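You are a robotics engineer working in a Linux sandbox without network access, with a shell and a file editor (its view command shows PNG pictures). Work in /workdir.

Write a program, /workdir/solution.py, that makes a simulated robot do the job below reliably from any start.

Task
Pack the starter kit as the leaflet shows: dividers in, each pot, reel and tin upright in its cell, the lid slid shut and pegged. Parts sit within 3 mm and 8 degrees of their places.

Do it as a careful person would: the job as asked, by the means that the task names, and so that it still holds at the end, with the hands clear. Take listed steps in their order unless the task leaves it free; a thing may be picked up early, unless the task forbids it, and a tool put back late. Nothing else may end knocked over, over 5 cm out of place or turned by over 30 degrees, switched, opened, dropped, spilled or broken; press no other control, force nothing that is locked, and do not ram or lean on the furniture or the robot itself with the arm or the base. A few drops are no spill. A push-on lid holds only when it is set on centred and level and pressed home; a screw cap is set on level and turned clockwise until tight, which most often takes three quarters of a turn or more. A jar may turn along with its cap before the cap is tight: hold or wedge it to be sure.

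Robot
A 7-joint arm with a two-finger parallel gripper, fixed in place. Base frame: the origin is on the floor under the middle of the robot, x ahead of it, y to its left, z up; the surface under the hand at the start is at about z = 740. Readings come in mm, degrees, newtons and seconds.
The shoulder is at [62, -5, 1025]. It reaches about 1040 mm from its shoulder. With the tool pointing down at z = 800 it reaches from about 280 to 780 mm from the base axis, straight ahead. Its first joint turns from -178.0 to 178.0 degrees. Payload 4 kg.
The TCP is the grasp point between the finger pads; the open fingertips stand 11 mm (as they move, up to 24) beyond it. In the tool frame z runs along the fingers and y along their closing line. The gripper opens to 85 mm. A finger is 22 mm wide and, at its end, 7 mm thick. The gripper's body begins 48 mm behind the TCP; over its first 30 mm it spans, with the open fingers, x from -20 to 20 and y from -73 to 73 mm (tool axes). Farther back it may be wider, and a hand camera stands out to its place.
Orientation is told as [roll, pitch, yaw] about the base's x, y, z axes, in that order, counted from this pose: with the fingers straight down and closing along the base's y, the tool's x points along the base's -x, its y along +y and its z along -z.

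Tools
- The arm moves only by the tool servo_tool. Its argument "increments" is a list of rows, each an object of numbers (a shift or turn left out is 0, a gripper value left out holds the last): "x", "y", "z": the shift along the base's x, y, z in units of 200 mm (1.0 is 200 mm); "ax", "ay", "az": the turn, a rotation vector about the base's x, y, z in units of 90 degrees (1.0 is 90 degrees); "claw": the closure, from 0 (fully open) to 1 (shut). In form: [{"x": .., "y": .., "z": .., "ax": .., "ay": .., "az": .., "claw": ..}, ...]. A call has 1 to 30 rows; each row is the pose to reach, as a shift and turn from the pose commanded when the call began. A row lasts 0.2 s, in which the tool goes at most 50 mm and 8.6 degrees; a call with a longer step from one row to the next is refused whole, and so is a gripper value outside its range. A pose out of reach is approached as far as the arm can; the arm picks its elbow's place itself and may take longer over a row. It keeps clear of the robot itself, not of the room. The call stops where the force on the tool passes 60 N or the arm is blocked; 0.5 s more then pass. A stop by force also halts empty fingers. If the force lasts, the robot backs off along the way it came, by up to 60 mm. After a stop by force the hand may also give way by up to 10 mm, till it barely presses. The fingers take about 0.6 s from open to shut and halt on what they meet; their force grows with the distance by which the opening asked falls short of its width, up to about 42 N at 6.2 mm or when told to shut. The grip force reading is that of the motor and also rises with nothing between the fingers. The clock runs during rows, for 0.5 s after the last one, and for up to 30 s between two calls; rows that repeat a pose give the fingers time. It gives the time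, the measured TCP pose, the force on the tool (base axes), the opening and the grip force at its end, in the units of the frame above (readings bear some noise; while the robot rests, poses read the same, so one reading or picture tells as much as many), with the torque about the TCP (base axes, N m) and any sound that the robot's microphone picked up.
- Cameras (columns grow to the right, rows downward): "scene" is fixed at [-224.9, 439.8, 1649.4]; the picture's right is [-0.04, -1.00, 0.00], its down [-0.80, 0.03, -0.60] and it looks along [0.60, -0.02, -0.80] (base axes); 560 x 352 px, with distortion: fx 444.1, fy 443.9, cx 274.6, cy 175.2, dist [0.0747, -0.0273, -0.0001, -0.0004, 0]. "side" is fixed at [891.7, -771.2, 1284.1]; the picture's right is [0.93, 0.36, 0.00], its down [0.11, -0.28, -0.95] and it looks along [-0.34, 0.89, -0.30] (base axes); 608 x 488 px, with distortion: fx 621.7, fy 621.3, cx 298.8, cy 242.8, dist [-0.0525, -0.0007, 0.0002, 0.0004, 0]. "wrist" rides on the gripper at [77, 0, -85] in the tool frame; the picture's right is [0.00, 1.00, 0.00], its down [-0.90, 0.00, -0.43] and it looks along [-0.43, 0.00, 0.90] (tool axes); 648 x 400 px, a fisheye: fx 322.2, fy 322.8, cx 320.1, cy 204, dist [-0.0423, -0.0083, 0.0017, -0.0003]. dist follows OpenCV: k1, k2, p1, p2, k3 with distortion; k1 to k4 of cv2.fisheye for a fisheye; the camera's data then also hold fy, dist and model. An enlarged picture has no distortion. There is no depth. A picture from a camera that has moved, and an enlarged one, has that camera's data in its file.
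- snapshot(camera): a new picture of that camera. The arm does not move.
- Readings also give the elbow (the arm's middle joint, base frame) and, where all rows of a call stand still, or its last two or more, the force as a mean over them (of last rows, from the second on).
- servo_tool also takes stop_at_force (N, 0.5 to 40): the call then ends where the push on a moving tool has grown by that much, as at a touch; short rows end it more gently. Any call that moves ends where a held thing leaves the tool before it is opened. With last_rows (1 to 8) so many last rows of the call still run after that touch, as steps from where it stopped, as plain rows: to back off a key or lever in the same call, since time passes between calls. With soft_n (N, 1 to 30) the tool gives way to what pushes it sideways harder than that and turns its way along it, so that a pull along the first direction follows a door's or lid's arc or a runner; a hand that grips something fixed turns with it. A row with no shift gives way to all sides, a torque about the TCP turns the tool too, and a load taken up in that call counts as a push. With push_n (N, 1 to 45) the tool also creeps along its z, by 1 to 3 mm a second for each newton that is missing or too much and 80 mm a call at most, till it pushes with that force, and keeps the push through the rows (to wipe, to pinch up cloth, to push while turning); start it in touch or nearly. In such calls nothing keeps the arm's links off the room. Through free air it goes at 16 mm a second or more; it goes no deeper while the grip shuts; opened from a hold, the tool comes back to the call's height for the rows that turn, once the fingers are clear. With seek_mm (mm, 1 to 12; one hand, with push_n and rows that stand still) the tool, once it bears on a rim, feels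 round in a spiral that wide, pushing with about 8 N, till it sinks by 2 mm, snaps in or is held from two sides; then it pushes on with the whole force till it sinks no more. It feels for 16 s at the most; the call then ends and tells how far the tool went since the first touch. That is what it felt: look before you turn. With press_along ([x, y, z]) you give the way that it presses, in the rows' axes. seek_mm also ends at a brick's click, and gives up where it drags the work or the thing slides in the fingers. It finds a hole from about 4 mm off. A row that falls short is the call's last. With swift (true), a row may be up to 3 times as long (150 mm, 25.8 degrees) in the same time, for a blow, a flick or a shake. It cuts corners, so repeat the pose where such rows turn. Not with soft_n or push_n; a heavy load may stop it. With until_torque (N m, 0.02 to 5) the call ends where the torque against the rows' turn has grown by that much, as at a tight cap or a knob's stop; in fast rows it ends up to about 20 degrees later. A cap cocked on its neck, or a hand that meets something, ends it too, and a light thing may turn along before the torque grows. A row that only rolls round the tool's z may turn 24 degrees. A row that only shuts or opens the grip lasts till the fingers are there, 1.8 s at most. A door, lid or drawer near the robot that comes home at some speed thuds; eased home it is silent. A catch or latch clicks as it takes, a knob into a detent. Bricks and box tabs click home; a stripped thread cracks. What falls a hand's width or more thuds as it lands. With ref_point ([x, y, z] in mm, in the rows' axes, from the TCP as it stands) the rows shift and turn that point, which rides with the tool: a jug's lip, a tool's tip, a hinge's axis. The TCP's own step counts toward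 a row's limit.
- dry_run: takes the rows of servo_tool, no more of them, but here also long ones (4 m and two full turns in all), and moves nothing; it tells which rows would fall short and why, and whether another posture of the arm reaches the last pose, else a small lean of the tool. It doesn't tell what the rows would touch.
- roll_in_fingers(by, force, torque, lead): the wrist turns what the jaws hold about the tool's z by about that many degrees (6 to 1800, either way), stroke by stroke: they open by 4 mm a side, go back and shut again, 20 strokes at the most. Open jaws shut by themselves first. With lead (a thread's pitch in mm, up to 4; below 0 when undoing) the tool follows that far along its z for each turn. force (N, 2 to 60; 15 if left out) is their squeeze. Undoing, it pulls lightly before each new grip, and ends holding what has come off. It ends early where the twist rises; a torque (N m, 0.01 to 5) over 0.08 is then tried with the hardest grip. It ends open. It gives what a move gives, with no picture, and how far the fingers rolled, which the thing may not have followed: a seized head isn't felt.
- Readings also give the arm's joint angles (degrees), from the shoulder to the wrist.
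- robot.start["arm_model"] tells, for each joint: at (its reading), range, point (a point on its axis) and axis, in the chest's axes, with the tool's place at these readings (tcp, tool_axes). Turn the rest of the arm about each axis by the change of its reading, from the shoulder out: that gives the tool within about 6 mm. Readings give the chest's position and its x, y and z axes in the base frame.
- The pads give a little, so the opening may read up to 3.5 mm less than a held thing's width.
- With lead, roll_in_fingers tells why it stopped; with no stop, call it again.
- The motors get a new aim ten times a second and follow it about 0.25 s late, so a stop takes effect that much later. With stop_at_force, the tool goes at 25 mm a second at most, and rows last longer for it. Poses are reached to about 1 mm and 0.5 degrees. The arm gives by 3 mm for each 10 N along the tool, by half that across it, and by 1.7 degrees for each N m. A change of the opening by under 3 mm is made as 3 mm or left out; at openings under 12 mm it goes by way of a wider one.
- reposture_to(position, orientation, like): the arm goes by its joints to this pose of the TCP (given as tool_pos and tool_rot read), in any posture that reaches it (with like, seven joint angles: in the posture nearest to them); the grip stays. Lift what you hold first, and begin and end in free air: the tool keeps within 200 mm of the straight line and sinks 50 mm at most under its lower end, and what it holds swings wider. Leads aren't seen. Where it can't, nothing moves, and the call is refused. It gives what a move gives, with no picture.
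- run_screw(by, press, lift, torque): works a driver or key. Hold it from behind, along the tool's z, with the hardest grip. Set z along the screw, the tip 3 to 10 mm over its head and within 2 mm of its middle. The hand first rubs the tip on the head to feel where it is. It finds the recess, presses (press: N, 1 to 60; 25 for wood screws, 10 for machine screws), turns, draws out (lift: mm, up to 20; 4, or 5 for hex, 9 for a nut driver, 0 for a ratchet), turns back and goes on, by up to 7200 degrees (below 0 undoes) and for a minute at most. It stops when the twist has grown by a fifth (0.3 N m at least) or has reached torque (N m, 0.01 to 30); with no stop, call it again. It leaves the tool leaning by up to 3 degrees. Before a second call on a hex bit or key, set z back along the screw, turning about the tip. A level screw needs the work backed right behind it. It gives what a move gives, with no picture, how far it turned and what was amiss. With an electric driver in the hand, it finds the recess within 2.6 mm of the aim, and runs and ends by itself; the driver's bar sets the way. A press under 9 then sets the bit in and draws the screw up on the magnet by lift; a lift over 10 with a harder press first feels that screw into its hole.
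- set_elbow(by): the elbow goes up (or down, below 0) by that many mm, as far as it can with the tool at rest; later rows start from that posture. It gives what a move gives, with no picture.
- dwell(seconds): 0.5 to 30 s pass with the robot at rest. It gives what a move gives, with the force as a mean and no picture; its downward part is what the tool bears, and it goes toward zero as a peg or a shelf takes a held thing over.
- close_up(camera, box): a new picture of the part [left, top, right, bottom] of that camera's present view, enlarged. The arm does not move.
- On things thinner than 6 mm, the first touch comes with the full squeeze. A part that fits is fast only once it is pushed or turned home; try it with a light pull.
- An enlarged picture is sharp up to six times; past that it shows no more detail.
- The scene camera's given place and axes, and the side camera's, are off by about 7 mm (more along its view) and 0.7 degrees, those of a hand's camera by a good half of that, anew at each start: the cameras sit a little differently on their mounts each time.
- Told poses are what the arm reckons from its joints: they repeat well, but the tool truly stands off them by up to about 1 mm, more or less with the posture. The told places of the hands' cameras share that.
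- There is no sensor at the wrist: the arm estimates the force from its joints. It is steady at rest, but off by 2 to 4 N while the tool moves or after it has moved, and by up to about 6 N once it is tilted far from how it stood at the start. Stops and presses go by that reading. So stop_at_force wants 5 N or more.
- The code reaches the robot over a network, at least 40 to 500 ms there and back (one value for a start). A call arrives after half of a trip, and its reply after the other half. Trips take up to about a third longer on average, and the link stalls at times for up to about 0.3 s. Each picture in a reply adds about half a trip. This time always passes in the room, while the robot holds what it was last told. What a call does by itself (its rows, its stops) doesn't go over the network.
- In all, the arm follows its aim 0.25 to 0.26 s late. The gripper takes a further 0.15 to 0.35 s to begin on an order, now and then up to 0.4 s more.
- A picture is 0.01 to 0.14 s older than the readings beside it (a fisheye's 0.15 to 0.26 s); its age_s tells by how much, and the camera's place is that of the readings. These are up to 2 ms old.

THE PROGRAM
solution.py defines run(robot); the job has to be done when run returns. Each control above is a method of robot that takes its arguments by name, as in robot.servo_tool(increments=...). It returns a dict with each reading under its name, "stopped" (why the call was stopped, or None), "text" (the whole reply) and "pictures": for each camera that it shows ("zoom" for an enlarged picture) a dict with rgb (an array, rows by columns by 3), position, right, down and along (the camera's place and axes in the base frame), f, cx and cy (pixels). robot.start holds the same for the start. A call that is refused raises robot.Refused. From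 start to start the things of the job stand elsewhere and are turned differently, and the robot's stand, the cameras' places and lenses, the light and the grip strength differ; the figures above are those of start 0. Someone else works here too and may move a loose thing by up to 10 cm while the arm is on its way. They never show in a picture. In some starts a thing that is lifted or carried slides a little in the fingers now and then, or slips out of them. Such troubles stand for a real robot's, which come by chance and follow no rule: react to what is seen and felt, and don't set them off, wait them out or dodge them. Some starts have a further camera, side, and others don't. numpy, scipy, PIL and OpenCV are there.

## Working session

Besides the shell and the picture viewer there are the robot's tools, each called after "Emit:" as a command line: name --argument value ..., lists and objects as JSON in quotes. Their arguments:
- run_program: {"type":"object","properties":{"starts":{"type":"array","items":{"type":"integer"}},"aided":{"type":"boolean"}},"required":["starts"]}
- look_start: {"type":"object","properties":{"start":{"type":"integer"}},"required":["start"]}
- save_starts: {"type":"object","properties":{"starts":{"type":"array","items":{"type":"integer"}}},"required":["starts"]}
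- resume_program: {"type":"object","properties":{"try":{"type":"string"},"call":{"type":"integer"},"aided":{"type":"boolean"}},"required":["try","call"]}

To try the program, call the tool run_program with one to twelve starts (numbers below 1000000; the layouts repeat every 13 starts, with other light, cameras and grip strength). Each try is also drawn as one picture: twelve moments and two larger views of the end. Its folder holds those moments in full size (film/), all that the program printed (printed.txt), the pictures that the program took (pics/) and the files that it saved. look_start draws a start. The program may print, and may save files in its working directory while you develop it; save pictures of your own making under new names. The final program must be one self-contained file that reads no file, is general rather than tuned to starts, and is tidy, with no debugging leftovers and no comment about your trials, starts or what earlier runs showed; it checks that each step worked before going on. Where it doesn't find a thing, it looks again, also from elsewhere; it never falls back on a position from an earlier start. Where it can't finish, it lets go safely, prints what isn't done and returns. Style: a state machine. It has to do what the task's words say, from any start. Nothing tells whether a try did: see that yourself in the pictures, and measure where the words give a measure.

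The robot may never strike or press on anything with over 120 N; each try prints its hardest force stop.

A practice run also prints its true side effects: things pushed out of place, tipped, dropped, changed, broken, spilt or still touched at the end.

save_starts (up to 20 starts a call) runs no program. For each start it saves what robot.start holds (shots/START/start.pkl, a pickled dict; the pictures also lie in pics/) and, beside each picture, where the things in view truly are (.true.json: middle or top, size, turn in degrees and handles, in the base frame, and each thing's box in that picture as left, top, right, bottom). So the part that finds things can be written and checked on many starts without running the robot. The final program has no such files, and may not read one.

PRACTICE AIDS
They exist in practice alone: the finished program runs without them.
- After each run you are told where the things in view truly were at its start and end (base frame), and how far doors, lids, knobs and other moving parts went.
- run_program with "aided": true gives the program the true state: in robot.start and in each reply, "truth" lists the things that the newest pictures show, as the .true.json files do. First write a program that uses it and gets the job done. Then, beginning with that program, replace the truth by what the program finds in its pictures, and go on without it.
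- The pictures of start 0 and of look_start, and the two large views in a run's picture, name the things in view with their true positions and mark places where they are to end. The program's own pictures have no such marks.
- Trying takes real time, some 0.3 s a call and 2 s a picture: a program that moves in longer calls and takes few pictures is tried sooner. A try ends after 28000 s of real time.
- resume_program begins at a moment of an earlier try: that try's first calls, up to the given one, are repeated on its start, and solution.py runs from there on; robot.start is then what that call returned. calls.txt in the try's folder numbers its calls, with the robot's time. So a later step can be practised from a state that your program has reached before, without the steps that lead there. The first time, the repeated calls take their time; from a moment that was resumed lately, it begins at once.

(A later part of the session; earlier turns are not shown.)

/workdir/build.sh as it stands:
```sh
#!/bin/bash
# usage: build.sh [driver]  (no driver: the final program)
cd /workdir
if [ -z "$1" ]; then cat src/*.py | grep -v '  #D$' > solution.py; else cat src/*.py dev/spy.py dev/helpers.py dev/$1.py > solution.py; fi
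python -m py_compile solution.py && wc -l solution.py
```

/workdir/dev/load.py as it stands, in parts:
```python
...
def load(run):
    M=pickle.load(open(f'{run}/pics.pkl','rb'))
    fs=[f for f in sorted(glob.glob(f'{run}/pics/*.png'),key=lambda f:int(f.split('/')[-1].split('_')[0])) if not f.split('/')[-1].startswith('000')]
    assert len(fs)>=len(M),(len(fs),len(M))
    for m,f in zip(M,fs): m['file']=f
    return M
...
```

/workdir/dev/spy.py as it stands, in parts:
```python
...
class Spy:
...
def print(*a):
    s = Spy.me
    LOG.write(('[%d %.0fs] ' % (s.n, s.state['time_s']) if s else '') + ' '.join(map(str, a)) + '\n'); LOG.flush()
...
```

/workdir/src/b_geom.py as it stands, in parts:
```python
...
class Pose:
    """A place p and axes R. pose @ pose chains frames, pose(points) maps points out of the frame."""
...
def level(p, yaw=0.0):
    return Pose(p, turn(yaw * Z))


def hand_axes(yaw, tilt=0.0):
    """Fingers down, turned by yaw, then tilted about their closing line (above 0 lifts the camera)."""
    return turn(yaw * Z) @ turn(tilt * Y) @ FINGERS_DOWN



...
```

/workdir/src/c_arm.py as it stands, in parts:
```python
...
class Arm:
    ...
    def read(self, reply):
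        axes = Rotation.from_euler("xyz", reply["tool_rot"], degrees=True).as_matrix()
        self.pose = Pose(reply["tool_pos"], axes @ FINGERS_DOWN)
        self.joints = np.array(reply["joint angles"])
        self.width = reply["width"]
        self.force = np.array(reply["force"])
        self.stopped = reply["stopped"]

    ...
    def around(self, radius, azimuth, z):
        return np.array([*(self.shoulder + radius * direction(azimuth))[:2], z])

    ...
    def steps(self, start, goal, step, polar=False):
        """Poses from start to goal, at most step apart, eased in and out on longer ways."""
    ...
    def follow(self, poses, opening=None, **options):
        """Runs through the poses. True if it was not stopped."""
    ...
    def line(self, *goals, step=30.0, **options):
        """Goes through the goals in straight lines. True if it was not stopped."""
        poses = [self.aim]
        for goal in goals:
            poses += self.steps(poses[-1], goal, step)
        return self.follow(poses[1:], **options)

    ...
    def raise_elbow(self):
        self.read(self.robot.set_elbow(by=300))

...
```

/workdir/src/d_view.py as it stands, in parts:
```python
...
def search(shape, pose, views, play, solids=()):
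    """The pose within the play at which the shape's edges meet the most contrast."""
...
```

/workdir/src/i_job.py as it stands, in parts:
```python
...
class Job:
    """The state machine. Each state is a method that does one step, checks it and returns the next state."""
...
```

Emit:
run_program --starts '[65,66,74,69,76,77]' --aided true

```text
start 65: the program ran to its end; ended at 655 s after 361 calls; force stops 0; side effects: none; picture: runs/018_start65/film.png
truly, at the start (base frame, mm): kit box middle [493.0, 476.0, 771.0], turned 50.0 degrees; long divider middle [594.0, 287.0, 759.0], turned -54.0 degrees; short divider middle [507.0, 223.0, 759.0], turned -54.0 degrees; short divider middle [536.0, 244.0, 759.0], turned -54.0 degrees; short divider middle [565.0, 265.0, 759.0], turned -54.0 degrees; red bead pot middle [437.0, 582.0, 760.0], turned -34.0 degrees; yellow bead pot middle [194.0, 477.0, 760.0], turned -61.0 degrees; green bead pot middle [260.0, 786.0, 760.0], turned -126.0 degrees; purple bead pot middle [348.0, 519.0, 760.0], turned 90.0 degrees; pink bead pot middle [209.0, 629.0, 760.0], turned -156.0 degrees; white thread reel middle [279.0, 449.0, 760.0], turned 38.0 degrees; blue thread reel middle [311.0, 610.0, 760.0], turned -22.0 degrees; clasp tin middle [254.0, 692.0, 759.0], turned -173.0 degrees; sliding lid middle [745.0, 323.0, 752.0], turned -46.0 degrees; locking peg middle [308.0, 411.0, 756.0], turned -111.0 degrees
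truly, at the end (base frame, mm): kit box middle [511.0, 460.0, 771.0], turned 133.0 degrees; long divider middle [515.0, 455.0, 762.0], turned -48.0 degrees; short divider middle [515.0, 456.0, 762.0], turned 43.0 degrees; short divider middle [478.0, 496.0, 762.0], turned 43.0 degrees; short divider middle [551.0, 415.0, 762.0], turned 42.0 degrees; red bead pot middle [545.0, 373.0, 768.0], turned 78.0 degrees; yellow bead pot middle [512.0, 415.0, 768.0], turned -159.0 degrees; green bead pot middle [480.0, 462.0, 768.0], turned -8.0 degrees; purple bead pot middle [443.0, 503.0, 768.0], turned 107.0 degrees; pink bead pot middle [588.0, 406.0, 768.0], turned -62.0 degrees; white thread reel middle [553.0, 449.0, 768.0], turned 95.0 degrees; blue thread reel middle [523.0, 495.0, 768.0], turned 154.0 degrees; clasp tin middle [485.0, 537.0, 767.0], turned -128.0 degrees; sliding lid middle [745.0, 323.0, 752.0], turned -46.0 degrees; locking peg middle [308.0, 411.0, 756.0], turned -111.0 degrees
packed 11 troubles 10

start 66: the program ran to its end; ended at 668 s after 289 calls; force stops 0; side effects: none; picture: runs/018_start66/film.png
truly, at the start (base frame, mm): kit box middle [596.0, 362.0, 771.0], turned -14.0 degrees; long divider middle [744.0, 141.0, 759.0], turned -51.0 degrees; short divider middle [660.0, 73.0, 759.0], turned -51.0 degrees; short divider middle [688.0, 96.0, 759.0], turned -51.0 degrees; short divider middle [716.0, 118.0, 759.0], turned -51.0 degrees; red bead pot middle [263.0, 672.0, 760.0], turned 154.0 degrees; yellow bead pot middle [368.0, 322.0, 760.0], turned -42.0 degrees; green bead pot middle [469.0, 486.0, 760.0], turned 157.0 degrees; purple bead pot middle [396.0, 589.0, 760.0], turned -107.0 degrees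; pink bead pot middle [273.0, 470.0, 760.0], turned -94.0 degrees; white thread reel middle [361.0, 764.0, 760.0], turned 138.0 degrees; blue thread reel middle [325.0, 514.0, 760.0], turned 68.0 degrees; clasp tin middle [409.0, 456.0, 759.0], turned -117.0 degrees; sliding lid middle [917.0, 192.0, 752.0], turned 165.0 degrees; locking peg middle [776.0, 10.0, 756.0], turned 116.0 degrees; peg block middle [516.0, 219.0, 751.0], turned -45.0 degrees
truly, at the end (base frame, mm): kit box middle [597.0, 365.0, 771.0], turned -54.0 degrees; long divider middle [593.0, 370.0, 762.0], turned -54.0 degrees; short divider middle [625.0, 326.0, 762.0], turned 36.0 degrees; short divider middle [594.0, 370.0, 762.0], turned 36.0 degrees; short divider middle [562.0, 414.0, 762.0], turned -144.0 degrees; red bead pot middle [568.0, 452.0, 768.0], turned 176.0 degrees; yellow bead pot middle [600.0, 409.0, 768.0], turned -61.0 degrees; green bead pot middle [632.0, 364.0, 768.0], turned 152.0 degrees; purple bead pot middle [664.0, 321.0, 768.0], turned -179.0 degrees; pink bead pot middle [525.0, 420.0, 768.0], turned -132.0 degrees; white thread reel middle [556.0, 377.0, 768.0], turned 85.0 degrees; blue thread reel middle [588.0, 333.0, 768.0], turned 9.0 degrees; clasp tin middle [619.0, 289.0, 767.0], turned -126.0 degrees; sliding lid middle [599.0, 363.0, 804.0], turned -54.0 degrees; locking peg middle [663.0, 276.0, 796.0], turned -70.0 degrees; peg block middle [516.0, 219.0, 751.0], turned -45.0 degrees
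packed 14 troubles 1

start 74: the program ran to its end; ended at 361 s after 190 calls; force stops 0; side effects: none; picture: runs/018_start74/film.png
truly, at the start (base frame, mm): kit box middle [419.0, 424.0, 771.0], turned 43.0 degrees; long divider middle [744.0, 128.0, 759.0], turned -51.0 degrees; short divider middle [659.0, 60.0, 759.0], turned -51.0 degrees; short divider middle [687.0, 83.0, 759.0], turned -51.0 degrees; short divider middle [715.0, 105.0, 759.0], turned -51.0 degrees; red bead pot middle [305.0, 472.0, 760.0], turned 108.0 degrees; yellow bead pot middle [353.0, 640.0, 760.0], turned 83.0 degrees; green bead pot middle [224.0, 500.0, 760.0], turned -19.0 degrees; purple bead pot middle [329.0, 568.0, 760.0], turned 175.0 degrees; pink bead pot middle [222.0, 586.0, 760.0], turned 48.0 degrees; white thread reel middle [258.0, 692.0, 760.0], turned 52.0 degrees; blue thread reel middle [495.0, 587.0, 760.0], turned -157.0 degrees; clasp tin middle [443.0, 658.0, 759.0], turned -167.0 degrees; sliding lid middle [756.0, 282.0, 752.0], turned -40.0 degrees; locking peg middle [571.0, 219.0, 756.0], turned -65.0 degrees; peg block middle [481.0, 255.0, 751.0], turned -45.0 degrees
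truly, at the end (base frame, mm): kit box middle [420.0, 425.0, 771.0], turned 104.0 degrees; long divider middle [422.0, 418.0, 762.0], turned -77.0 degrees; short divider middle [659.0, 60.0, 759.0], turned -51.0 degrees; short divider middle [697.0, 95.0, 752.0], turned -51.0 degrees; short divider middle [434.0, 366.0, 762.0], turned -167.0 degrees; red bead pot middle [305.0, 472.0, 760.0], turned 108.0 degrees; yellow bead pot middle [353.0, 640.0, 760.0], turned 83.0 degrees; green bead pot middle [224.0, 500.0, 760.0], turned -19.0 degrees; purple bead pot middle [329.0, 568.0, 760.0], turned 175.0 degrees; pink bead pot middle [222.0, 586.0, 760.0], turned 48.0 degrees; white thread reel middle [258.0, 692.0, 760.0], turned 52.0 degrees; blue thread reel middle [495.0, 587.0, 760.0], turned -157.0 degrees; clasp tin middle [443.0, 658.0, 759.0], turned -167.0 degrees; sliding lid middle [756.0, 282.0, 752.0], turned -40.0 degrees; locking peg middle [571.0, 219.0, 756.0], turned -65.0 degrees; divider rack middle [701.0, 94.0, 746.0], turned -51.0 degrees
packed 2 troubles 8

start 69: the program ran to its end; ended at 51 s after 35 calls; force stops 0; side effects: none; picture: runs/018_start69/film.png
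truly, at the start (base frame, mm): kit box middle [503.0, 519.0, 771.0], turned -51.0 degrees; long divider middle [617.0, 284.0, 759.0], turned -54.0 degrees; short divider middle [530.0, 220.0, 759.0], turned -54.0 degrees; short divider middle [559.0, 242.0, 759.0], turned -54.0 degrees; short divider middle [588.0, 263.0, 759.0], turned -54.0 degrees; red bead pot middle [277.0, 612.0, 760.0], turned 44.0 degrees; yellow bead pot middle [449.0, 400.0, 760.0], turned 140.0 degrees; green bead pot middle [163.0, 616.0, 760.0], turned -176.0 degrees; purple bead pot middle [247.0, 850.0, 760.0], turned -100.0 degrees; pink bead pot middle [312.0, 659.0, 760.0], turned 148.0 degrees; white thread reel middle [246.0, 745.0, 760.0], turned -119.0 degrees; blue thread reel middle [400.0, 714.0, 760.0], turned 97.0 degrees; clasp tin middle [318.0, 395.0, 759.0], turned 166.0 degrees; sliding lid middle [720.0, 351.0, 752.0], turned 138.0 degrees; locking peg middle [269.0, 514.0, 756.0], turned -16.0 degrees; divider rack middle [574.0, 252.0, 746.0], turned -54.0 degrees
truly, at the end (base frame, mm): kit box middle [503.0, 519.0, 771.0], turned -51.0 degrees; long divider middle [617.0, 284.0, 759.0], turned -54.0 degrees; short divider middle [530.0, 220.0, 759.0], turned -54.0 degrees; short divider middle [559.0, 242.0, 759.0], turned -54.0 degrees; short divider middle [588.0, 263.0, 759.0], turned -54.0 degrees; red bead pot middle [277.0, 612.0, 760.0], turned 44.0 degrees; yellow bead pot middle [449.0, 400.0, 760.0], turned 140.0 degrees; green bead pot middle [163.0, 616.0, 760.0], turned -176.0 degrees; purple bead pot middle [247.0, 850.0, 760.0], turned -100.0 degrees; pink bead pot middle [312.0, 659.0, 760.0], turned 148.0 degrees; white thread reel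 middle [246.0, 745.0, 760.0], turned -119.0 degrees; blue thread reel middle [400.0, 714.0, 760.0], turned 97.0 degrees; clasp tin middle [318.0, 395.0, 759.0], turned 166.0 degrees; sliding lid middle [720.0, 351.0, 752.0], turned 138.0 degrees; locking peg middle [269.0, 514.0, 756.0], turned -16.0 degrees
packed 0 troubles 8

start 76: the program ran to its end; ended at 533 s after 282 calls; force stops 0; side effects: none; picture: runs/018_start76/film.png
truly, at the start (base frame, mm): kit box middle [495.0, 374.0, 771.0], turned -52.0 degrees; long divider middle [654.0, 140.0, 759.0], turned -40.0 degrees; short divider middle [584.0, 58.0, 759.0], turned -40.0 degrees; short divider middle [607.0, 85.0, 759.0], turned -40.0 degrees; short divider middle [630.0, 113.0, 759.0], turned -40.0 degrees; red bead pot middle [357.0, 296.0, 760.0], turned -118.0 degrees; yellow bead pot middle [236.0, 438.0, 760.0], turned -54.0 degrees; green bead pot middle [212.0, 505.0, 760.0], turned -115.0 degrees; purple bead pot middle [300.0, 382.0, 760.0], turned -63.0 degrees; pink bead pot middle [189.0, 617.0, 760.0], turned -56.0 degrees; white thread reel middle [397.0, 555.0, 760.0], turned -125.0 degrees; blue thread reel middle [485.0, 548.0, 760.0], turned -136.0 degrees; clasp tin middle [285.0, 611.0, 759.0], turned -77.0 degrees; sliding lid middle [846.0, 208.0, 752.0], turned -112.0 degrees; locking peg middle [330.0, 520.0, 756.0], turned 139.0 degrees
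truly, at the end (base frame, mm): kit box middle [499.0, 379.0, 771.0], turned -53.0 degrees; long divider middle [495.0, 384.0, 762.0], turned -53.0 degrees; short divider middle [527.0, 341.0, 762.0], turned 37.0 degrees; short divider middle [495.0, 384.0, 762.0], turned 37.0 degrees; short divider middle [462.0, 427.0, 762.0], turned -142.0 degrees; red bead pot middle [467.0, 465.0, 768.0], turned -94.0 degrees; yellow bead pot middle [500.0, 423.0, 768.0], turned -81.0 degrees; green bead pot middle [533.0, 379.0, 768.0], turned -125.0 degrees; purple bead pot middle [565.0, 336.0, 768.0], turned 50.0 degrees; pink bead pot middle [424.0, 433.0, 768.0], turned -108.0 degrees; white thread reel middle [457.0, 390.0, 768.0], turned 168.0 degrees; blue thread reel middle [489.0, 347.0, 768.0], turned 180.0 degrees; clasp tin middle [522.0, 303.0, 767.0], turned -100.0 degrees; sliding lid middle [501.0, 375.0, 804.0], turned -53.0 degrees; locking peg middle [566.0, 290.0, 796.0], turned -33.0 degrees; peg block middle [445.0, 219.0, 751.0], turned -45.0 degrees
packed 14 troubles 1

start 77: the program ran to its end; ended at 492 s after 222 calls; force stops 0; side effects: none; picture: runs/018_start77/film.png
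truly, at the start (base frame, mm): kit box middle [538.0, 285.0, 771.0], turned -40.0 degrees; long divider middle [729.0, 52.0, 759.0], turned -25.0 degrees; short divider middle [683.0, -46.0, 759.0], turned -25.0 degrees; short divider middle [698.0, -13.0, 759.0], turned -25.0 degrees; short divider middle [714.0, 20.0, 759.0], turned -25.0 degrees; red bead pot middle [314.0, 398.0, 760.0], turned 126.0 degrees; yellow bead pot middle [470.0, 586.0, 760.0], turned -48.0 degrees; green bead pot middle [315.0, 503.0, 760.0], turned 169.0 degrees; purple bead pot middle [414.0, 540.0, 760.0], turned -106.0 degrees; pink bead pot middle [480.0, 665.0, 760.0], turned 71.0 degrees; white thread reel middle [549.0, 512.0, 760.0], turned -75.0 degrees; blue thread reel middle [374.0, 451.0, 760.0], turned -78.0 degrees; clasp tin middle [307.0, 301.0, 759.0], turned 126.0 degrees; sliding lid middle [954.0, 156.0, 752.0], turned 149.0 degrees; locking peg middle [571.0, 451.0, 756.0], turned 141.0 degrees; peg block middle [516.0, 148.0, 751.0], turned -45.0 degrees
truly, at the end (base frame, mm): kit box middle [540.0, 285.0, 771.0], turned -40.0 degrees; long divider middle [685.0, 165.0, 773.0], turned -28.0 degrees; short divider middle [539.0, 286.0, 762.0], turned -40.0 degrees; short divider middle [699.0, -14.0, 759.0], turned -25.0 degrees; short divider middle [494.0, 324.0, 762.0], turned 50.0 degrees; red bead pot middle [314.0, 398.0, 760.0], turned 126.0 degrees; yellow bead pot middle [470.0, 586.0, 760.0], turned -48.0 degrees; green bead pot middle [315.0, 503.0, 760.0], turned 169.0 degrees; purple bead pot middle [414.0, 540.0, 760.0], turned -106.0 degrees; pink bead pot middle [480.0, 665.0, 760.0], turned 71.0 degrees; white thread reel middle [549.0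, 512.0, 760.0], turned -75.0 degrees; blue thread reel middle [374.0, 451.0, 760.0], turned -78.0 degrees; clasp tin middle [307.0, 301.0, 759.0], turned 126.0 degrees; sliding lid middle [954.0, 156.0, 752.0], turned 149.0 degrees; locking peg middle [571.0, 451.0, 756.0], turned 141.0 degrees; divider rack middle [706.0, 3.0, 746.0], turned -25.0 degrees
packed 2 troubles 9
```

```bash
cd /workdir; for k in 65 66 74 69 76 77; do echo "## $k"; grep -E "Trouble|Traceback|Error|turn box|no move" runs/018_start$k/log.txt | cut -c1-150; done; echo; grep -h held runs/018_*/log.txt | grep -v stop | awk '{print}' | cut -c1-90 | python -c "
import sys,re
for l in sys.stdin:
    g=re.search(r'tool \[(.*)\] tilt (\S+)',l)
    if g and (max(abs(float(x)) for x in g.group(1).split())>1.6 or float(g.group(2))>2): print(l.strip())"
```

```text
## 65
[29 49s] no move
[186 339s] Trouble: the pink pot was not where it had been seen.
[213 391s] turn box [ 0.  0.  0.  0.  0. 80.] [-6.  56.5 74.5]
[226 417s] Trouble: the box was not where it had been seen.
[240 437s] turn box [ 0.  0.  0.  0.  0. 20.] [-6.  56.5 74.5]
[252 466s] turn box [ 0.  0.  0.  0.  0. 10.] [-6.  56.5 74.5]
[266 483s] Trouble: no room or reach to shift the purple pot.
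[280 504s] Trouble: no room or reach to take the purple pot.
[293 528s] Trouble: no room or reach to take the purple pot.
[306 551s] Trouble: no room or reach to take the purple pot.
[320 574s] Trouble: no room or reach to take the purple pot.
[334 599s] Trouble: no room or reach to take the purple pot.
[347 623s] Trouble: no room or reach to take the purple pot.
[360 646s] Trouble: no room or reach to take the purple pot.
## 66
[27 60s] turn box [  0.   0.   0.   0.   0. -40.] [ -6.  -56.5  74.5]
[92 209s] Trouble: the short divider slipped out of the fingers.
## 74
[27 45s] turn box [ 0.  0.  0.  0.  0. 60.] [ -6.  -56.5  74.5]
[78 145s] Trouble: the short divider slipped out of the fingers.
[92 174s] Trouble: the short divider was not found.
[107 204s] Trouble: the short divider was not found.
[122 233s] Trouble: the short divider was not found.
[138 264s] Trouble: the short divider was not found.
[154 294s] Trouble: the short divider was not found.
[171 326s] Trouble: the short divider was not found.
[189 359s] Trouble: the short divider was not found.
## 69
[13 23s] Trouble: the arm fell short of its goal.
[16 27s] Trouble: the arm fell short of its goal.
[19 31s] Trouble: the arm fell short of its goal.
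[22 35s] Trouble: the arm fell short of its goal.
[25 39s] Trouble: the arm fell short of its goal.
[28 43s] Trouble: the arm fell short of its goal.
[31 46s] Trouble: the arm fell short of its goal.
[34 50s] Trouble: the arm fell short of its goal.
## 76
[112 207s] Trouble: the green pot slipped out of the fingers.
## 77
[38 83s] Trouble: the long divider slipped out of the fingers.
[104 227s] Trouble: the divider jammed in its slots.
[123 272s] Trouble: the short divider was not found.
[139 308s] Trouble: the short divider was not found.
[156 344s] Trouble: the short divider was not found.
[173 381s] Trouble: the short divider was not found.
[191 420s] Trouble: the short divider was not found.
[206 455s] Trouble: the short divider was not found.
[221 489s] Trouble: the short divider was not found.

[99 184s] held purple pot tool [1.1 0.8 0.5] tilt 10
[181 412s] held clasp tin tool [ 0.9 -1.   4.7] tilt 0
[249 562s] held lid tool [ 1.3 -0.1  6.2] tilt 0
[280 642s] held peg tool [ 5.2 -0.2  5.6] tilt 52
[238 436s] held lid tool [-2.6  0.   0.1] tilt 0
[273 513s] held peg tool [ 6.1 -0.9  6.4] tilt 52
[62 134s] held long divider tool [192.2   1.5  63.8] tilt 87
[77 165s] held short divider tool [ 0.4 -0.1  2.5] tilt 1
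```

```bash
cd /workdir; grep -E "short|stop" runs/018_start69/log.txt | head -4 | cut -c1-250; echo; grep -v -E "found|leaflet" runs/018_start77/log.txt | sed -n 4,42p | cut -c1-170; echo; grep -v -E "found|leaflet|stop:" runs/018_start65/log.txt | awk -F'[][ ]' '$2>=180 && $2<=266' | cut -c1-150 | grep -v "== "
```

```text
[13 23s] short [ 43.8 -19.2   1.2] [-0.1 -0.2 -6.1] [175.4 -18.   94.4  96.4  26.6  62.  -22.5] (np.float64(503.12768136381777), 57.62141632307837, np.float64(7.048120830510833e-15))
[13 23s] Trouble: the arm fell short of its goal.
[16 27s] short [276.4 -38.9  40.5] [ -0.   -0.1 -35.1] [175.7 -15.8  94.5  89.8  22.6  68.  -18.4] (np.float64(503.12768136381777), 57.62141632307837, np.float64(-1.2046660720376143e-14))
[16 27s] Trouble: the arm fell short of its goal.

[29 58s] hole [0.1899999976158142, 0.6200000047683716]
[29 58s] == make_room None
[29 58s] == choose None
[29 58s] == look_into_rack long divider
[31 66s] rack 0.78 long divider [0.91, 0.47, 0.48, 0.42]
[31 66s] rack 0.78 short divider [0.97, 0.97, 0.96]
[31 66s] rack 0.78 short divider [0.97, 0.96]
[31 66s] rack 0.78 short divider [0.96]
[31 66s] == choose long divider
[31 66s] == pick_divider long divider
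[33 73s] measure long divider 1.00 [0.7 0.1 0. ] err [-0.3 -0.   0. ] -0.2
[36 78s] take long divider 4.0 [ 0.1 -0.4 -0.1]
[37 80s] == insert_divider long divider
[38 83s]   stop: stopped in row 13: the held thing left the tool; the commanded pose is now the measured one
[38 83s] Trouble: the long divider slipped out of the fingers.
[38 83s] == recover long divider
[39 85s] == survey long divider
[51 104s] hole [0.2199999988079071, 0.6800000071525574]
[51 104s] == make_room long divider
[51 104s] == choose long divider
[51 104s] == look_into_rack long divider
[53 118s] rack 0.84 long divider [0.0, 0.46, 0.6, 0.62]
[53 118s] rack 0.84 short divider [0.0, 0.97, 0.93]
[53 118s] rack 0.84 short divider [0.0, 0.93]
[53 118s] rack 0.84 short divider [0.0]
[53 118s] == choose long divider
[53 118s] == pick_divider long divider
[55 122s] measure long divider 0.54 [2.8 0.3 0. ] err [   8.9 -204.2    5. ] 3.9
[58 127s] take long divider 4.0 [ 0.1 -0.4 -0.4]
[59 128s] == insert_divider long divider
[62 134s] held long divider tool [192.2   1.5  63.8] tilt 87
[62 134s] box 0.91 [-0.2 -0. ] 0.01 err [-0.1  0.4  0. ] 0.4
[65 141s]  level [ 1.8  0.9 40. ] [-0.5 -0.8  0.7]
[66 145s]  down 0 [ 0.4  0.  -0.5] [-0.5  0.7  2.1]
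[68 148s] result long divider at [192.7   0.7] yaw 12 tilt 87 z [740.0, 808.0]
[68 148s] == choose long divider
[68 148s] == pick_divider short divider
[71 154s] measure short divider 0.87 [-0.3  0.2  0. ] err [-0.9  0.5  0. ] -0.1
[74 159s] take short divider 4.0 [ 0.2 -0.2  0.3]

[180 329s]  down [ 0.2 -0.1  0.1] [ 2.2 -0.8  0. ] None
[184 334s] box 0.89 [ 0.4 -0.5] -0.03 err [0.1 1.1 0. ] -0.3
[184 334s] measure white reel 0.98 [-0.5  1.   0. ] err [-0.3  1.3  0. ] 32.7
[184 334s] result white reel at [-0.4  0.5] yaw -33 tilt 0 z [748.0, 788.0] seen [-0.5  1. ] colour 0.92
[184 334s] plan 2.6 tilt 0
[186 339s] measure pink pot 0.18 [ 0.1 -7.3  0. ] err [-55.2  19.5   0. ] -22.0
[186 339s] Trouble: the pink pot was not where it had been seen.
[200 362s] plan 2.8 tilt 0
[202 374s] measure pink pot 0.95 [-0.9 -0.8  0. ] err [-0.7  0.   0. ] -21.0
[202 374s] top 0.92 0.00
[205 379s] take pink pot 37.6 [-0.3  0.3  0.4]
[205 379s] cell 1.8
[207 382s] held pink pot tool [-0.9  0.3  0.8] tilt 0
[207 382s] box 0.68 [-0.6  1.1] 0.06 err [-0.5  1.1  0. ] -0.3
[209 386s]  down [-0.3  0.   0. ] [ 1.4 -0.6 -0.5] None
[213 391s] box 1.00 [-0.2 -0.4] -0.05 err [-0.3  0.7  0. ] -0.3
[213 391s] measure pink pot 0.88 [-0.4  0.   0. ] err [-0.2  0.6  0. ] 8.7
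[213 391s] result pink pot at [-0.4  0.2] yaw -9 tilt 0 z [748.0, 788.0] seen [-0.4  0. ] colour 0.92
[213 391s] turn box [ 0.  0.  0.  0.  0. 80.] [-6.  56.5 74.5]
[216 394s] box 1.00 [ 0.7 -0.2] -0.07 err [0.3 1.1 0. ] -0.4
[226 417s] box 0.14 [-15.4 -10.1] -9.62 err [7. 8. 0.] 11.0
[226 417s] Trouble: the box was not where it had been seen.
[240 437s] turn box [ 0.  0.  0.  0.  0. 20.] [-6.  56.5 74.5]
[242 449s] box 1.00 [0.3 1. ] 0.01 err [-0.   0.7  0. ] -0.1
[252 466s] box 1.00 [-2.8 -0.6] -4.97 err [-0.8  1.9  0. ] -0.1
[252 466s] turn box [ 0.  0.  0.  0.  0. 10.] [-6.  56.5 74.5]
[254 467s] box 1.00 [-0.4  0.1] -0.04 err [-0.7  1.5  0. ] -0.2
[262 480s] box 1.00 [-2.  -0.3] -2.2 err [-1.1  1.3  0. ] -0.4
[264 481s] box 1.00 [-0.2  0.1] -0.09 err [-1.   1.1  0. ] -0.4
[264 481s] measure purple pot 0.98 [ 2.8 -6.9  0. ] err [-0.2  1.5  0. ] 25.6
[264 481s] result purple pot at [ 3.2 -6. ] yaw -26 tilt 0 z [748.0, 788.0] seen [ 2.8 -6.9] colour 0.76
[266 483s] box 1.00 [ 0.  -0.3] 0.06 err [-0.9  1.3  0. ] -0.4
[266 483s] measure purple pot 0.98 [ 2.8 -6.8  0. ] err [-0.1  1.6  0. ] 25.6
[266 483s] result purple pot at [ 3.2 -6.1] yaw -26 tilt 0 z [748.0, 788.0] seen [ 2.8 -6.8] colour 0.76
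[266 483s] Trouble: no room or reach to shift the purple pot.
```

View /workdir/runs/018_start77/film.png

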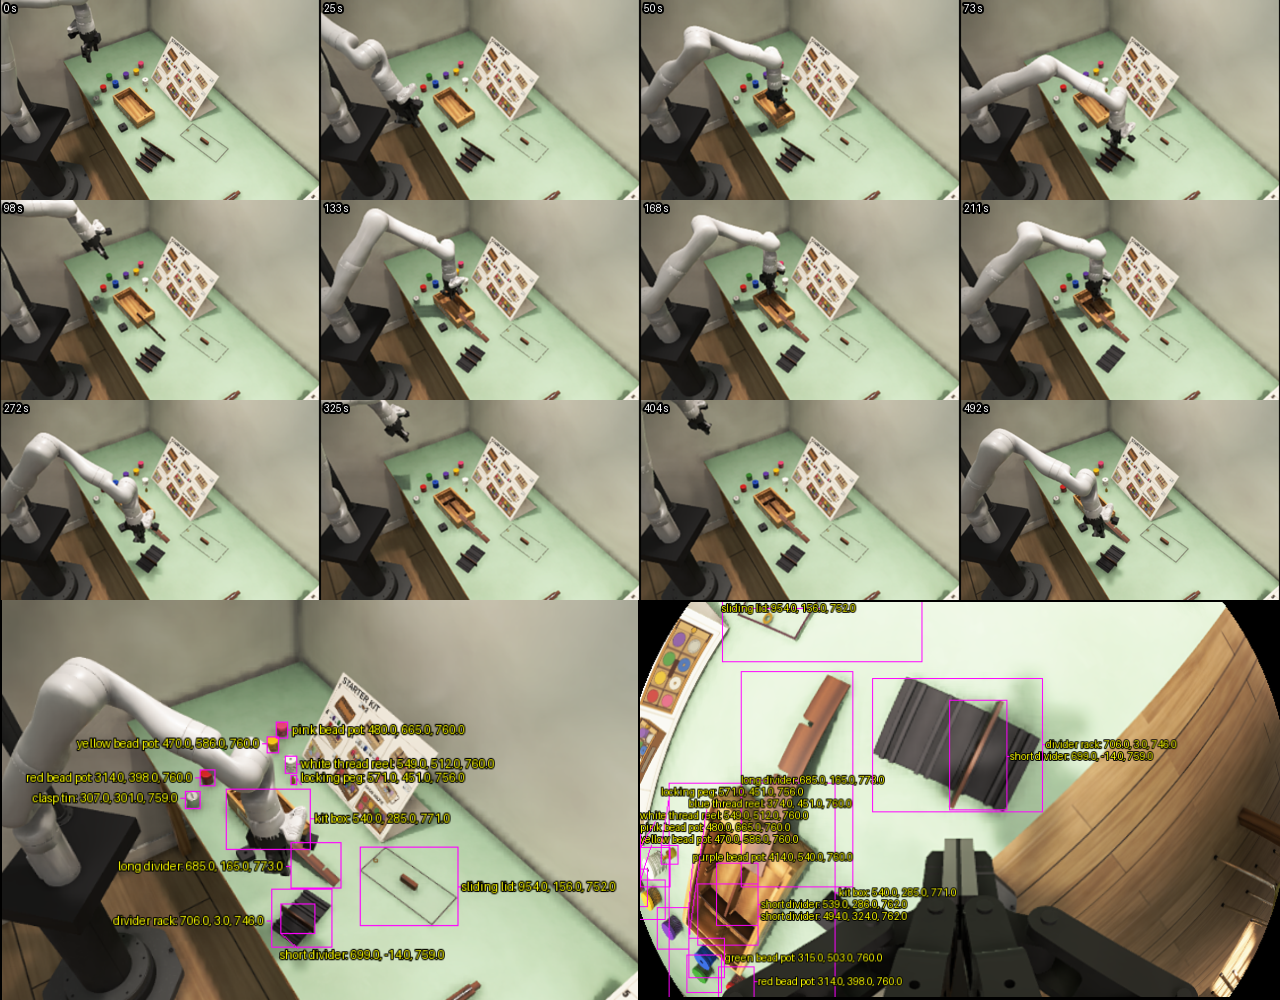

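```bash
cd /workdir; head -20 runs/018_start69/calls.txt | cut -c1-220; python - <<'EOF'
import pickle,numpy as np
np.set_printoptions(suppress=True,precision=0,linewidth=200)
for k in list(range(26))+[100,101,102,103,5004,5005,77006]:
    s=pickle.load(open(f'/workdir/shots/{k}/start.pkl','rb'))
    print(k,np.array(s['tool_pos']),np.array(s['tool_rot']),np.array(s['joint angles']),np.array(s['chest position']))
print(s['arm_model'])
EOF
```

```text
1 4.5 s servo_tool
2 5.9 s set_elbow
3 9.7 s servo_tool
4 10.7 s set_elbow
5 11.0 s close_up
6 13.7 s servo_tool
7 14.8 s set_elbow
8 15.1 s close_up
9 17.9 s servo_tool
10 18.9 s set_elbow
11 19.2 s close_up
12 21.5 s servo_tool
13 22.8 s set_elbow
14 24.5 s servo_tool
15 25.7 s servo_tool
16 26.8 s set_elbow
17 28.5 s servo_tool
18 29.9 s servo_tool
19 31.0 s set_elbow
20 32.5 s servo_tool
0 [ 483.  249. 1034.] [ 0.  0. -0.] [ 16.  28. -23.  75.  11.  80. 141.] [  -0.   -0. 1025.]
1 [ 166.  391. 1101.] [0. 0. 0.] [ 74.  13.  -0.  82.   0.  86. 105.] [   0.    0. 1025.]
2 [ 255.  362. 1035.] [-0.  0.  0.] [ 61.  15.  -1.  91.   0.  74. 118.] [  -0.   -0. 1025.]
3 [ 431.  159. 1098.] [0. 0. 0.] [-20.  23. -64.  81.  21.  89. 136.] [  -0.   -0. 1025.]
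4 [ 478.  229. 1007.] [ 0.  0. -0.] [  9.  28. -32.  81.  15.  75. 138.] [  -0.    0. 1025.]
5 [ 454.   75. 1044.] [-0. -0.  0.] [-33.  25. -64.  90.  23.  79. 146.] [   0.    0. 1025.]
6 [ 420.  221. 1086.] [ 0. -0.  0.] [ 10.  18. -30.  81.   9.  84. 140.] [  -0.   -0. 1025.]
7 [ 95. 426. 994.] [0. 0. 0.] [84. 19. -2. 93.  1. 68. 94.] [   0.   -0. 1025.]
8 [ 155.  433. 1013.] [0. 0. 0.] [ 74.  20.  -5.  88.   2.  72. 101.] [   0.   -0. 1025.]
9 [ 424.  178. 1059.] [0. 0. 0.] [  0.  16. -34.  88.   9.  79. 145.] [  -0.   -0. 1025.]
10 [ 428.  169. 1080.] [0. 0. 0.] [  1.  16. -31.  85.   8.  82. 148.] [  -0.    0. 1025.]
11 [140. 438. 999.] [0. 0. 0.] [ 80.  21.   0.  90.  -0.  70. 101.] [   0.   -0. 1025.]
12 [ 460.   -2. 1032.] [ 0. -0.  0.] [  54.   37.   94.   95.  -37.   88. -138.] [   0.    0. 1025.]
13 [ 427.  171. 1098.] [0. 0. 0.] [  3.  15. -29.  82.   7.  85. 148.] [   0.   -0. 1025.]
14 [ 459.   24. 1088.] [ 0. -0.  0.] [-45.  37. -91.  83.  38.  96. 139.] [  -0.   -0. 1025.]
15 [ 440.  135. 1091.] [ 0. -0.  0.] [-24.  24. -67.  83.  22.  88. 139.] [   0.   -0. 1025.]
16 [ 150.  345. 1099.] [0. 0. 0.] [ 75.   6.  -0.  90.   0.  84. 105.] [   0.   -0. 1025.]
17 [ 229.  399. 1077.] [0. 0. 0.] [ 65.  17.  -2.  81.   1.  82. 112.] [  -0.    0. 1025.]
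18 [ 388.  350. 1025.] [0. 0. 0.] [ 48.  24.   2.  79.  -1.  76. 134.] [   0.    0. 1025.]
19 [ 441.  318. 1050.] [0. 0. 0.] [ 39.  26.  -1.  72.   1.  82. 140.] [  -0.   -0. 1025.]
20 [  22.  459. 1057.] [0. 0. 0.] [94. 21. -1. 78.  0. 81. 85.] [  -0.   -0. 1025.]
21 [159. 431. 998.] [0. 0. 0.] [ 76.  21.  -2.  90.   1.  69. 102.] [   0.   -0. 1025.]
22 [  23.  421. 1004.] [-0.  0. -0.] [94. 18. -0. 93.  0. 69. 85.] [  -0.   -0. 1025.]
23 [ 186.  406. 1067.] [0. 0. 0.] [ 72.  16.  -0.  84.   0.  80. 107.] [  -0.   -0. 1025.]
24 [ 364.  281. 1017.] [ 0.  0. -0.] [ 37.  16.  -7.  93.   2.  71. 135.] [   0.   -0. 1025.]
25 [ 287.  359. 1020.] [0. 0. 0.] [ 57.  17.  -0.  91.   0.  72. 122.] [   0.    0. 1025.]
100 [ 220.  306. 1103.] [ 0. -0. -0.] [ 62.   4.   0.  91.   0.  84. 118.] [  -0.    0. 1025.]
101 [ 435.  102. 1087.] [ 0. -0.  0.] [-34.  25. -75.  86.  24.  87. 140.] [   0.    0. 1025.]
102 [ 413.  203. 1104.] [0. 0. 0.] [  7.  15. -31.  80.   8.  86. 143.] [   0.    0. 1025.]
103 [ 447.  108. 1104.] [ 0. -0.  0.] [-29.  24. -68.  81.  22.  90. 142.] [  -0.   -0. 1025.]
5004 [ 460.   -5. 1045.] [ 0. -0.  0.] [  54.   34.   90.   93.  -34.   87. -142.] [  -0.   -0. 1025.]
5005 [ 354.  282. 1033.] [0. 0. 0.] [ 38.  15.  -8.  92.   2.  73. 134.] [   0.    0. 1025.]
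77006 [  76.  424. 1072.] [0. 0. 0.] [87. 16. -1. 83.  0. 81. 92.] [  -0.   -0. 1025.]
{'at': [86.64, 15.72, -1.38, 83.09, 0.36, 81.18, 91.98], 'range': [[-175.0, 175.0], [-126.0, 126.0], [-175.0, 175.0], [2.0, 145.0], [-175.0, 175.0], [-117.0, 117.0], [-175.0, 175.0]], 'point': [[60.0, 0.0, -128.4], [65.4, -0.3, 0.0], [75.1, 56.2, 202.5], [72.0, 113.3, 405.1], [72.8, 319.4, 373.2], [76.2, 424.0, 357.0], [76.0, 424.1, 189.6]], 'axis': [[0.0, 0.0, 1.0], [-0.9983, 0.0587, 0.0], [-0.0159, -0.2704, -0.9626], [-0.9994, 0.0355, 0.0065], [-0.034, -0.9876, 0.153], [-0.9994, 0.0345, 0.0003], [0.0003, -0.0004, 1.0]], 'slides': [False, False, False, False, False, False, False], 'tcp': [75.9, 424.1, 47.5], 'tool_axes': [[-1.0, 0.0, 0.0003], [0.0, 1.0, 0.0004], [-0.0003, 0.0004, -1.0]]}
```

```bash
cd /workdir; for r in runs/016_* runs/017_* runs/018_*; do echo -n "$(basename $r): "; grep set_elbow $r/calls.txt | cut -d' ' -f1 | tr '\n' ' ' | cut -c1-150; echo; done
```

```text
016_start39: 2 10 19 22 

016_start40: 2 4 15 32 

016_start42: 2 10 15 22 

016_start43: 2 10 15 

016_start44: 2 6 9 12 17 24 

016_start45: 2 4 7 10 13 24 35 

016_start46: 2 4 7 10 13 18 25 

016_start47: 2 10 19 22 36 

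016_start48: 2 11 22 

016_start49: 2 4 7 12 17 24 38 

016_start50: 2 4 9 12 17 24 

017_start52: 2 4 7 24 46 111 114 117 150 218 221 238 241 245 248 251 254 262 265 268 271 275 278 281 295 298 

017_start53: 2 10 13 24 109 158 178 210 213 216 252 276 331 336 341 352 369 373 387 

018_start65: 2 4 7 10 23 26 48 190 193 215 225 236 239 244 251 276 279 283 286 302 305 309 312 315 327 330 333 337 340 356 359 

018_start66: 2 10 13 22 71 104 232 237 248 269 

018_start69: 2 4 7 10 13 16 19 22 25 28 31 34 

018_start74: 2 12 21 24 72 104 119 132 135 148 151 162 165 168 177 180 183 186 

018_start76: 2 10 13 18 25 62 98 107 124 222 227 251 257 261 269 

018_start77: 2 10 13 16 19 26 42 61 120 133 136 147 150 153 164 167 170 179 182 185 188 203 218 
```

```bash
cd /workdir; cat > dev/e7.py <<'EOF'
def run(robot):
    robot = Spy(robot); job = Job(robot); arm = job.arm; hand = job.hand
    def j(t): builtins.print(t, arm.joints.round(), arm.pose.p.round())
    j('start'); 
    twists = np.linspace(0, arm.joints[6], 2 + int(abs(arm.joints[6]) / 7.5))
    arm.follow([arm.aim @ level((0, 0, 0), twist) for twist in twists[1:]]); j('unwound')
    for k in range(2): arm.raise_elbow(); j('elbow'); builtins.print(robot.last['text'][:150].split('time_s')[0])
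    az = arm.azimuth(arm.pose.p)
    arm.line(Pose(arm.around(560, az, 1030), hand_axes(az - 180))); j('stretched')
    for k in range(2): arm.raise_elbow(); j('elbow')
    for azimuth in job.facing + np.array([-46, -23, 0, 23, 46]):
        pose = Pose(arm.around(465, azimuth, 1100), hand_axes(azimuth - 180, 22))
        arm.follow(arm.steps(arm.aim, pose, 40, True)); j('sweep')
    try:
        arm.read(robot.reposture_to(position=list(robot.state['tool_pos']), orientation=list(robot.state['tool_rot']), like=[azimuth, 10, 0, 90, 0, 60, 0])); j('reposture')
    except robot.Refused as e: builtins.print(e)
EOF
./build.sh e7
```

```text
1918 solution.py
```

Emit:
run_program --starts '[69]' --aided true

```text
start 69: the program ran to its end; ended at 28 s after 12 calls; force stops 0; side effects: none; picture: runs/019_start69/film.png
truly, at the start (base frame, mm): kit box middle [503.0, 519.0, 771.0], turned -51.0 degrees; long divider middle [617.0, 284.0, 759.0], turned -54.0 degrees; short divider middle [530.0, 220.0, 759.0], turned -54.0 degrees; short divider middle [559.0, 242.0, 759.0], turned -54.0 degrees; short divider middle [588.0, 263.0, 759.0], turned -54.0 degrees; red bead pot middle [277.0, 612.0, 760.0], turned 44.0 degrees; yellow bead pot middle [449.0, 400.0, 760.0], turned 140.0 degrees; green bead pot middle [163.0, 616.0, 760.0], turned -176.0 degrees; purple bead pot middle [247.0, 850.0, 760.0], turned -100.0 degrees; pink bead pot middle [312.0, 659.0, 760.0], turned 148.0 degrees; white thread reel middle [246.0, 745.0, 760.0], turned -119.0 degrees; blue thread reel middle [400.0, 714.0, 760.0], turned 97.0 degrees; clasp tin middle [318.0, 395.0, 759.0], turned 166.0 degrees; sliding lid middle [720.0, 351.0, 752.0], turned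 138.0 degrees; locking peg middle [269.0, 514.0, 756.0], turned -16.0 degrees; divider rack middle [574.0, 252.0, 746.0], turned -54.0 degrees
truly, at the end (base frame, mm): kit box middle [503.0, 519.0, 771.0], turned -51.0 degrees; long divider middle [617.0, 284.0, 759.0], turned -54.0 degrees; short divider middle [530.0, 220.0, 759.0], turned -54.0 degrees; short divider middle [559.0, 242.0, 759.0], turned -54.0 degrees; short divider middle [588.0, 263.0, 759.0], turned -54.0 degrees; red bead pot middle [277.0, 612.0, 760.0], turned 44.0 degrees; yellow bead pot middle [449.0, 400.0, 760.0], turned 140.0 degrees; green bead pot middle [163.0, 616.0, 760.0], turned -176.0 degrees; purple bead pot middle [247.0, 850.0, 760.0], turned -100.0 degrees; pink bead pot middle [312.0, 659.0, 760.0], turned 148.0 degrees; white thread reel middle [246.0, 745.0, 760.0], turned -119.0 degrees; blue thread reel middle [400.0, 714.0, 760.0], turned 97.0 degrees; clasp tin middle [318.0, 395.0, 759.0], turned 166.0 degrees; sliding lid middle [720.0, 351.0, 752.0], turned 138.0 degrees; locking peg middle [269.0, 514.0, 756.0], turned -16.0 degrees; peg block middle [375.0, 361.0, 751.0], turned -45.0 degrees
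start [132. -41.  85.  87.  41.  95. 136.] [ 472.   28. 1071.]
unwound [141. -20. 123.  87.  17.  82.  25.] [ 472.   28. 1071.]
elbow [147. -18. 133.  87.  13.  81.  30.] [ 472.   28. 1071.]

elbow [167. -14. 162.  86.   4.  80.  39.] [ 472.   28. 1071.]

stretched [165. -40. 143.  60.  22.  88. -12.] [ 619.   38. 1029.]
elbow [168. -38. 150.  60.  18.  86.  -9.] [ 619.   38. 1030.]
elbow [173. -37. 162.  59.  11.  86.  -4.] [ 619.   39. 1029.]
sweep [139.  -6. 137.  96.   5.  57.  -2.] [ 525.    3. 1099.]
sweep [151.  -7. 124.  96.   8.  58.  -5.] [ 487.  185. 1100.]
sweep [162. -12. 107.  96.  16.  59. -12.] [ 381.  336. 1100.]
sweep [175. -21.  90.  96.  31.  64. -26.] [ 268.  416. 1101.]
sweep [176. -21.  90.  96.  31.  64. -26.] [ 264.  419. 1103.]
reposture [75.  5. 13. 95. -2. 58.  2.] [ 264.  418. 1102.]
```

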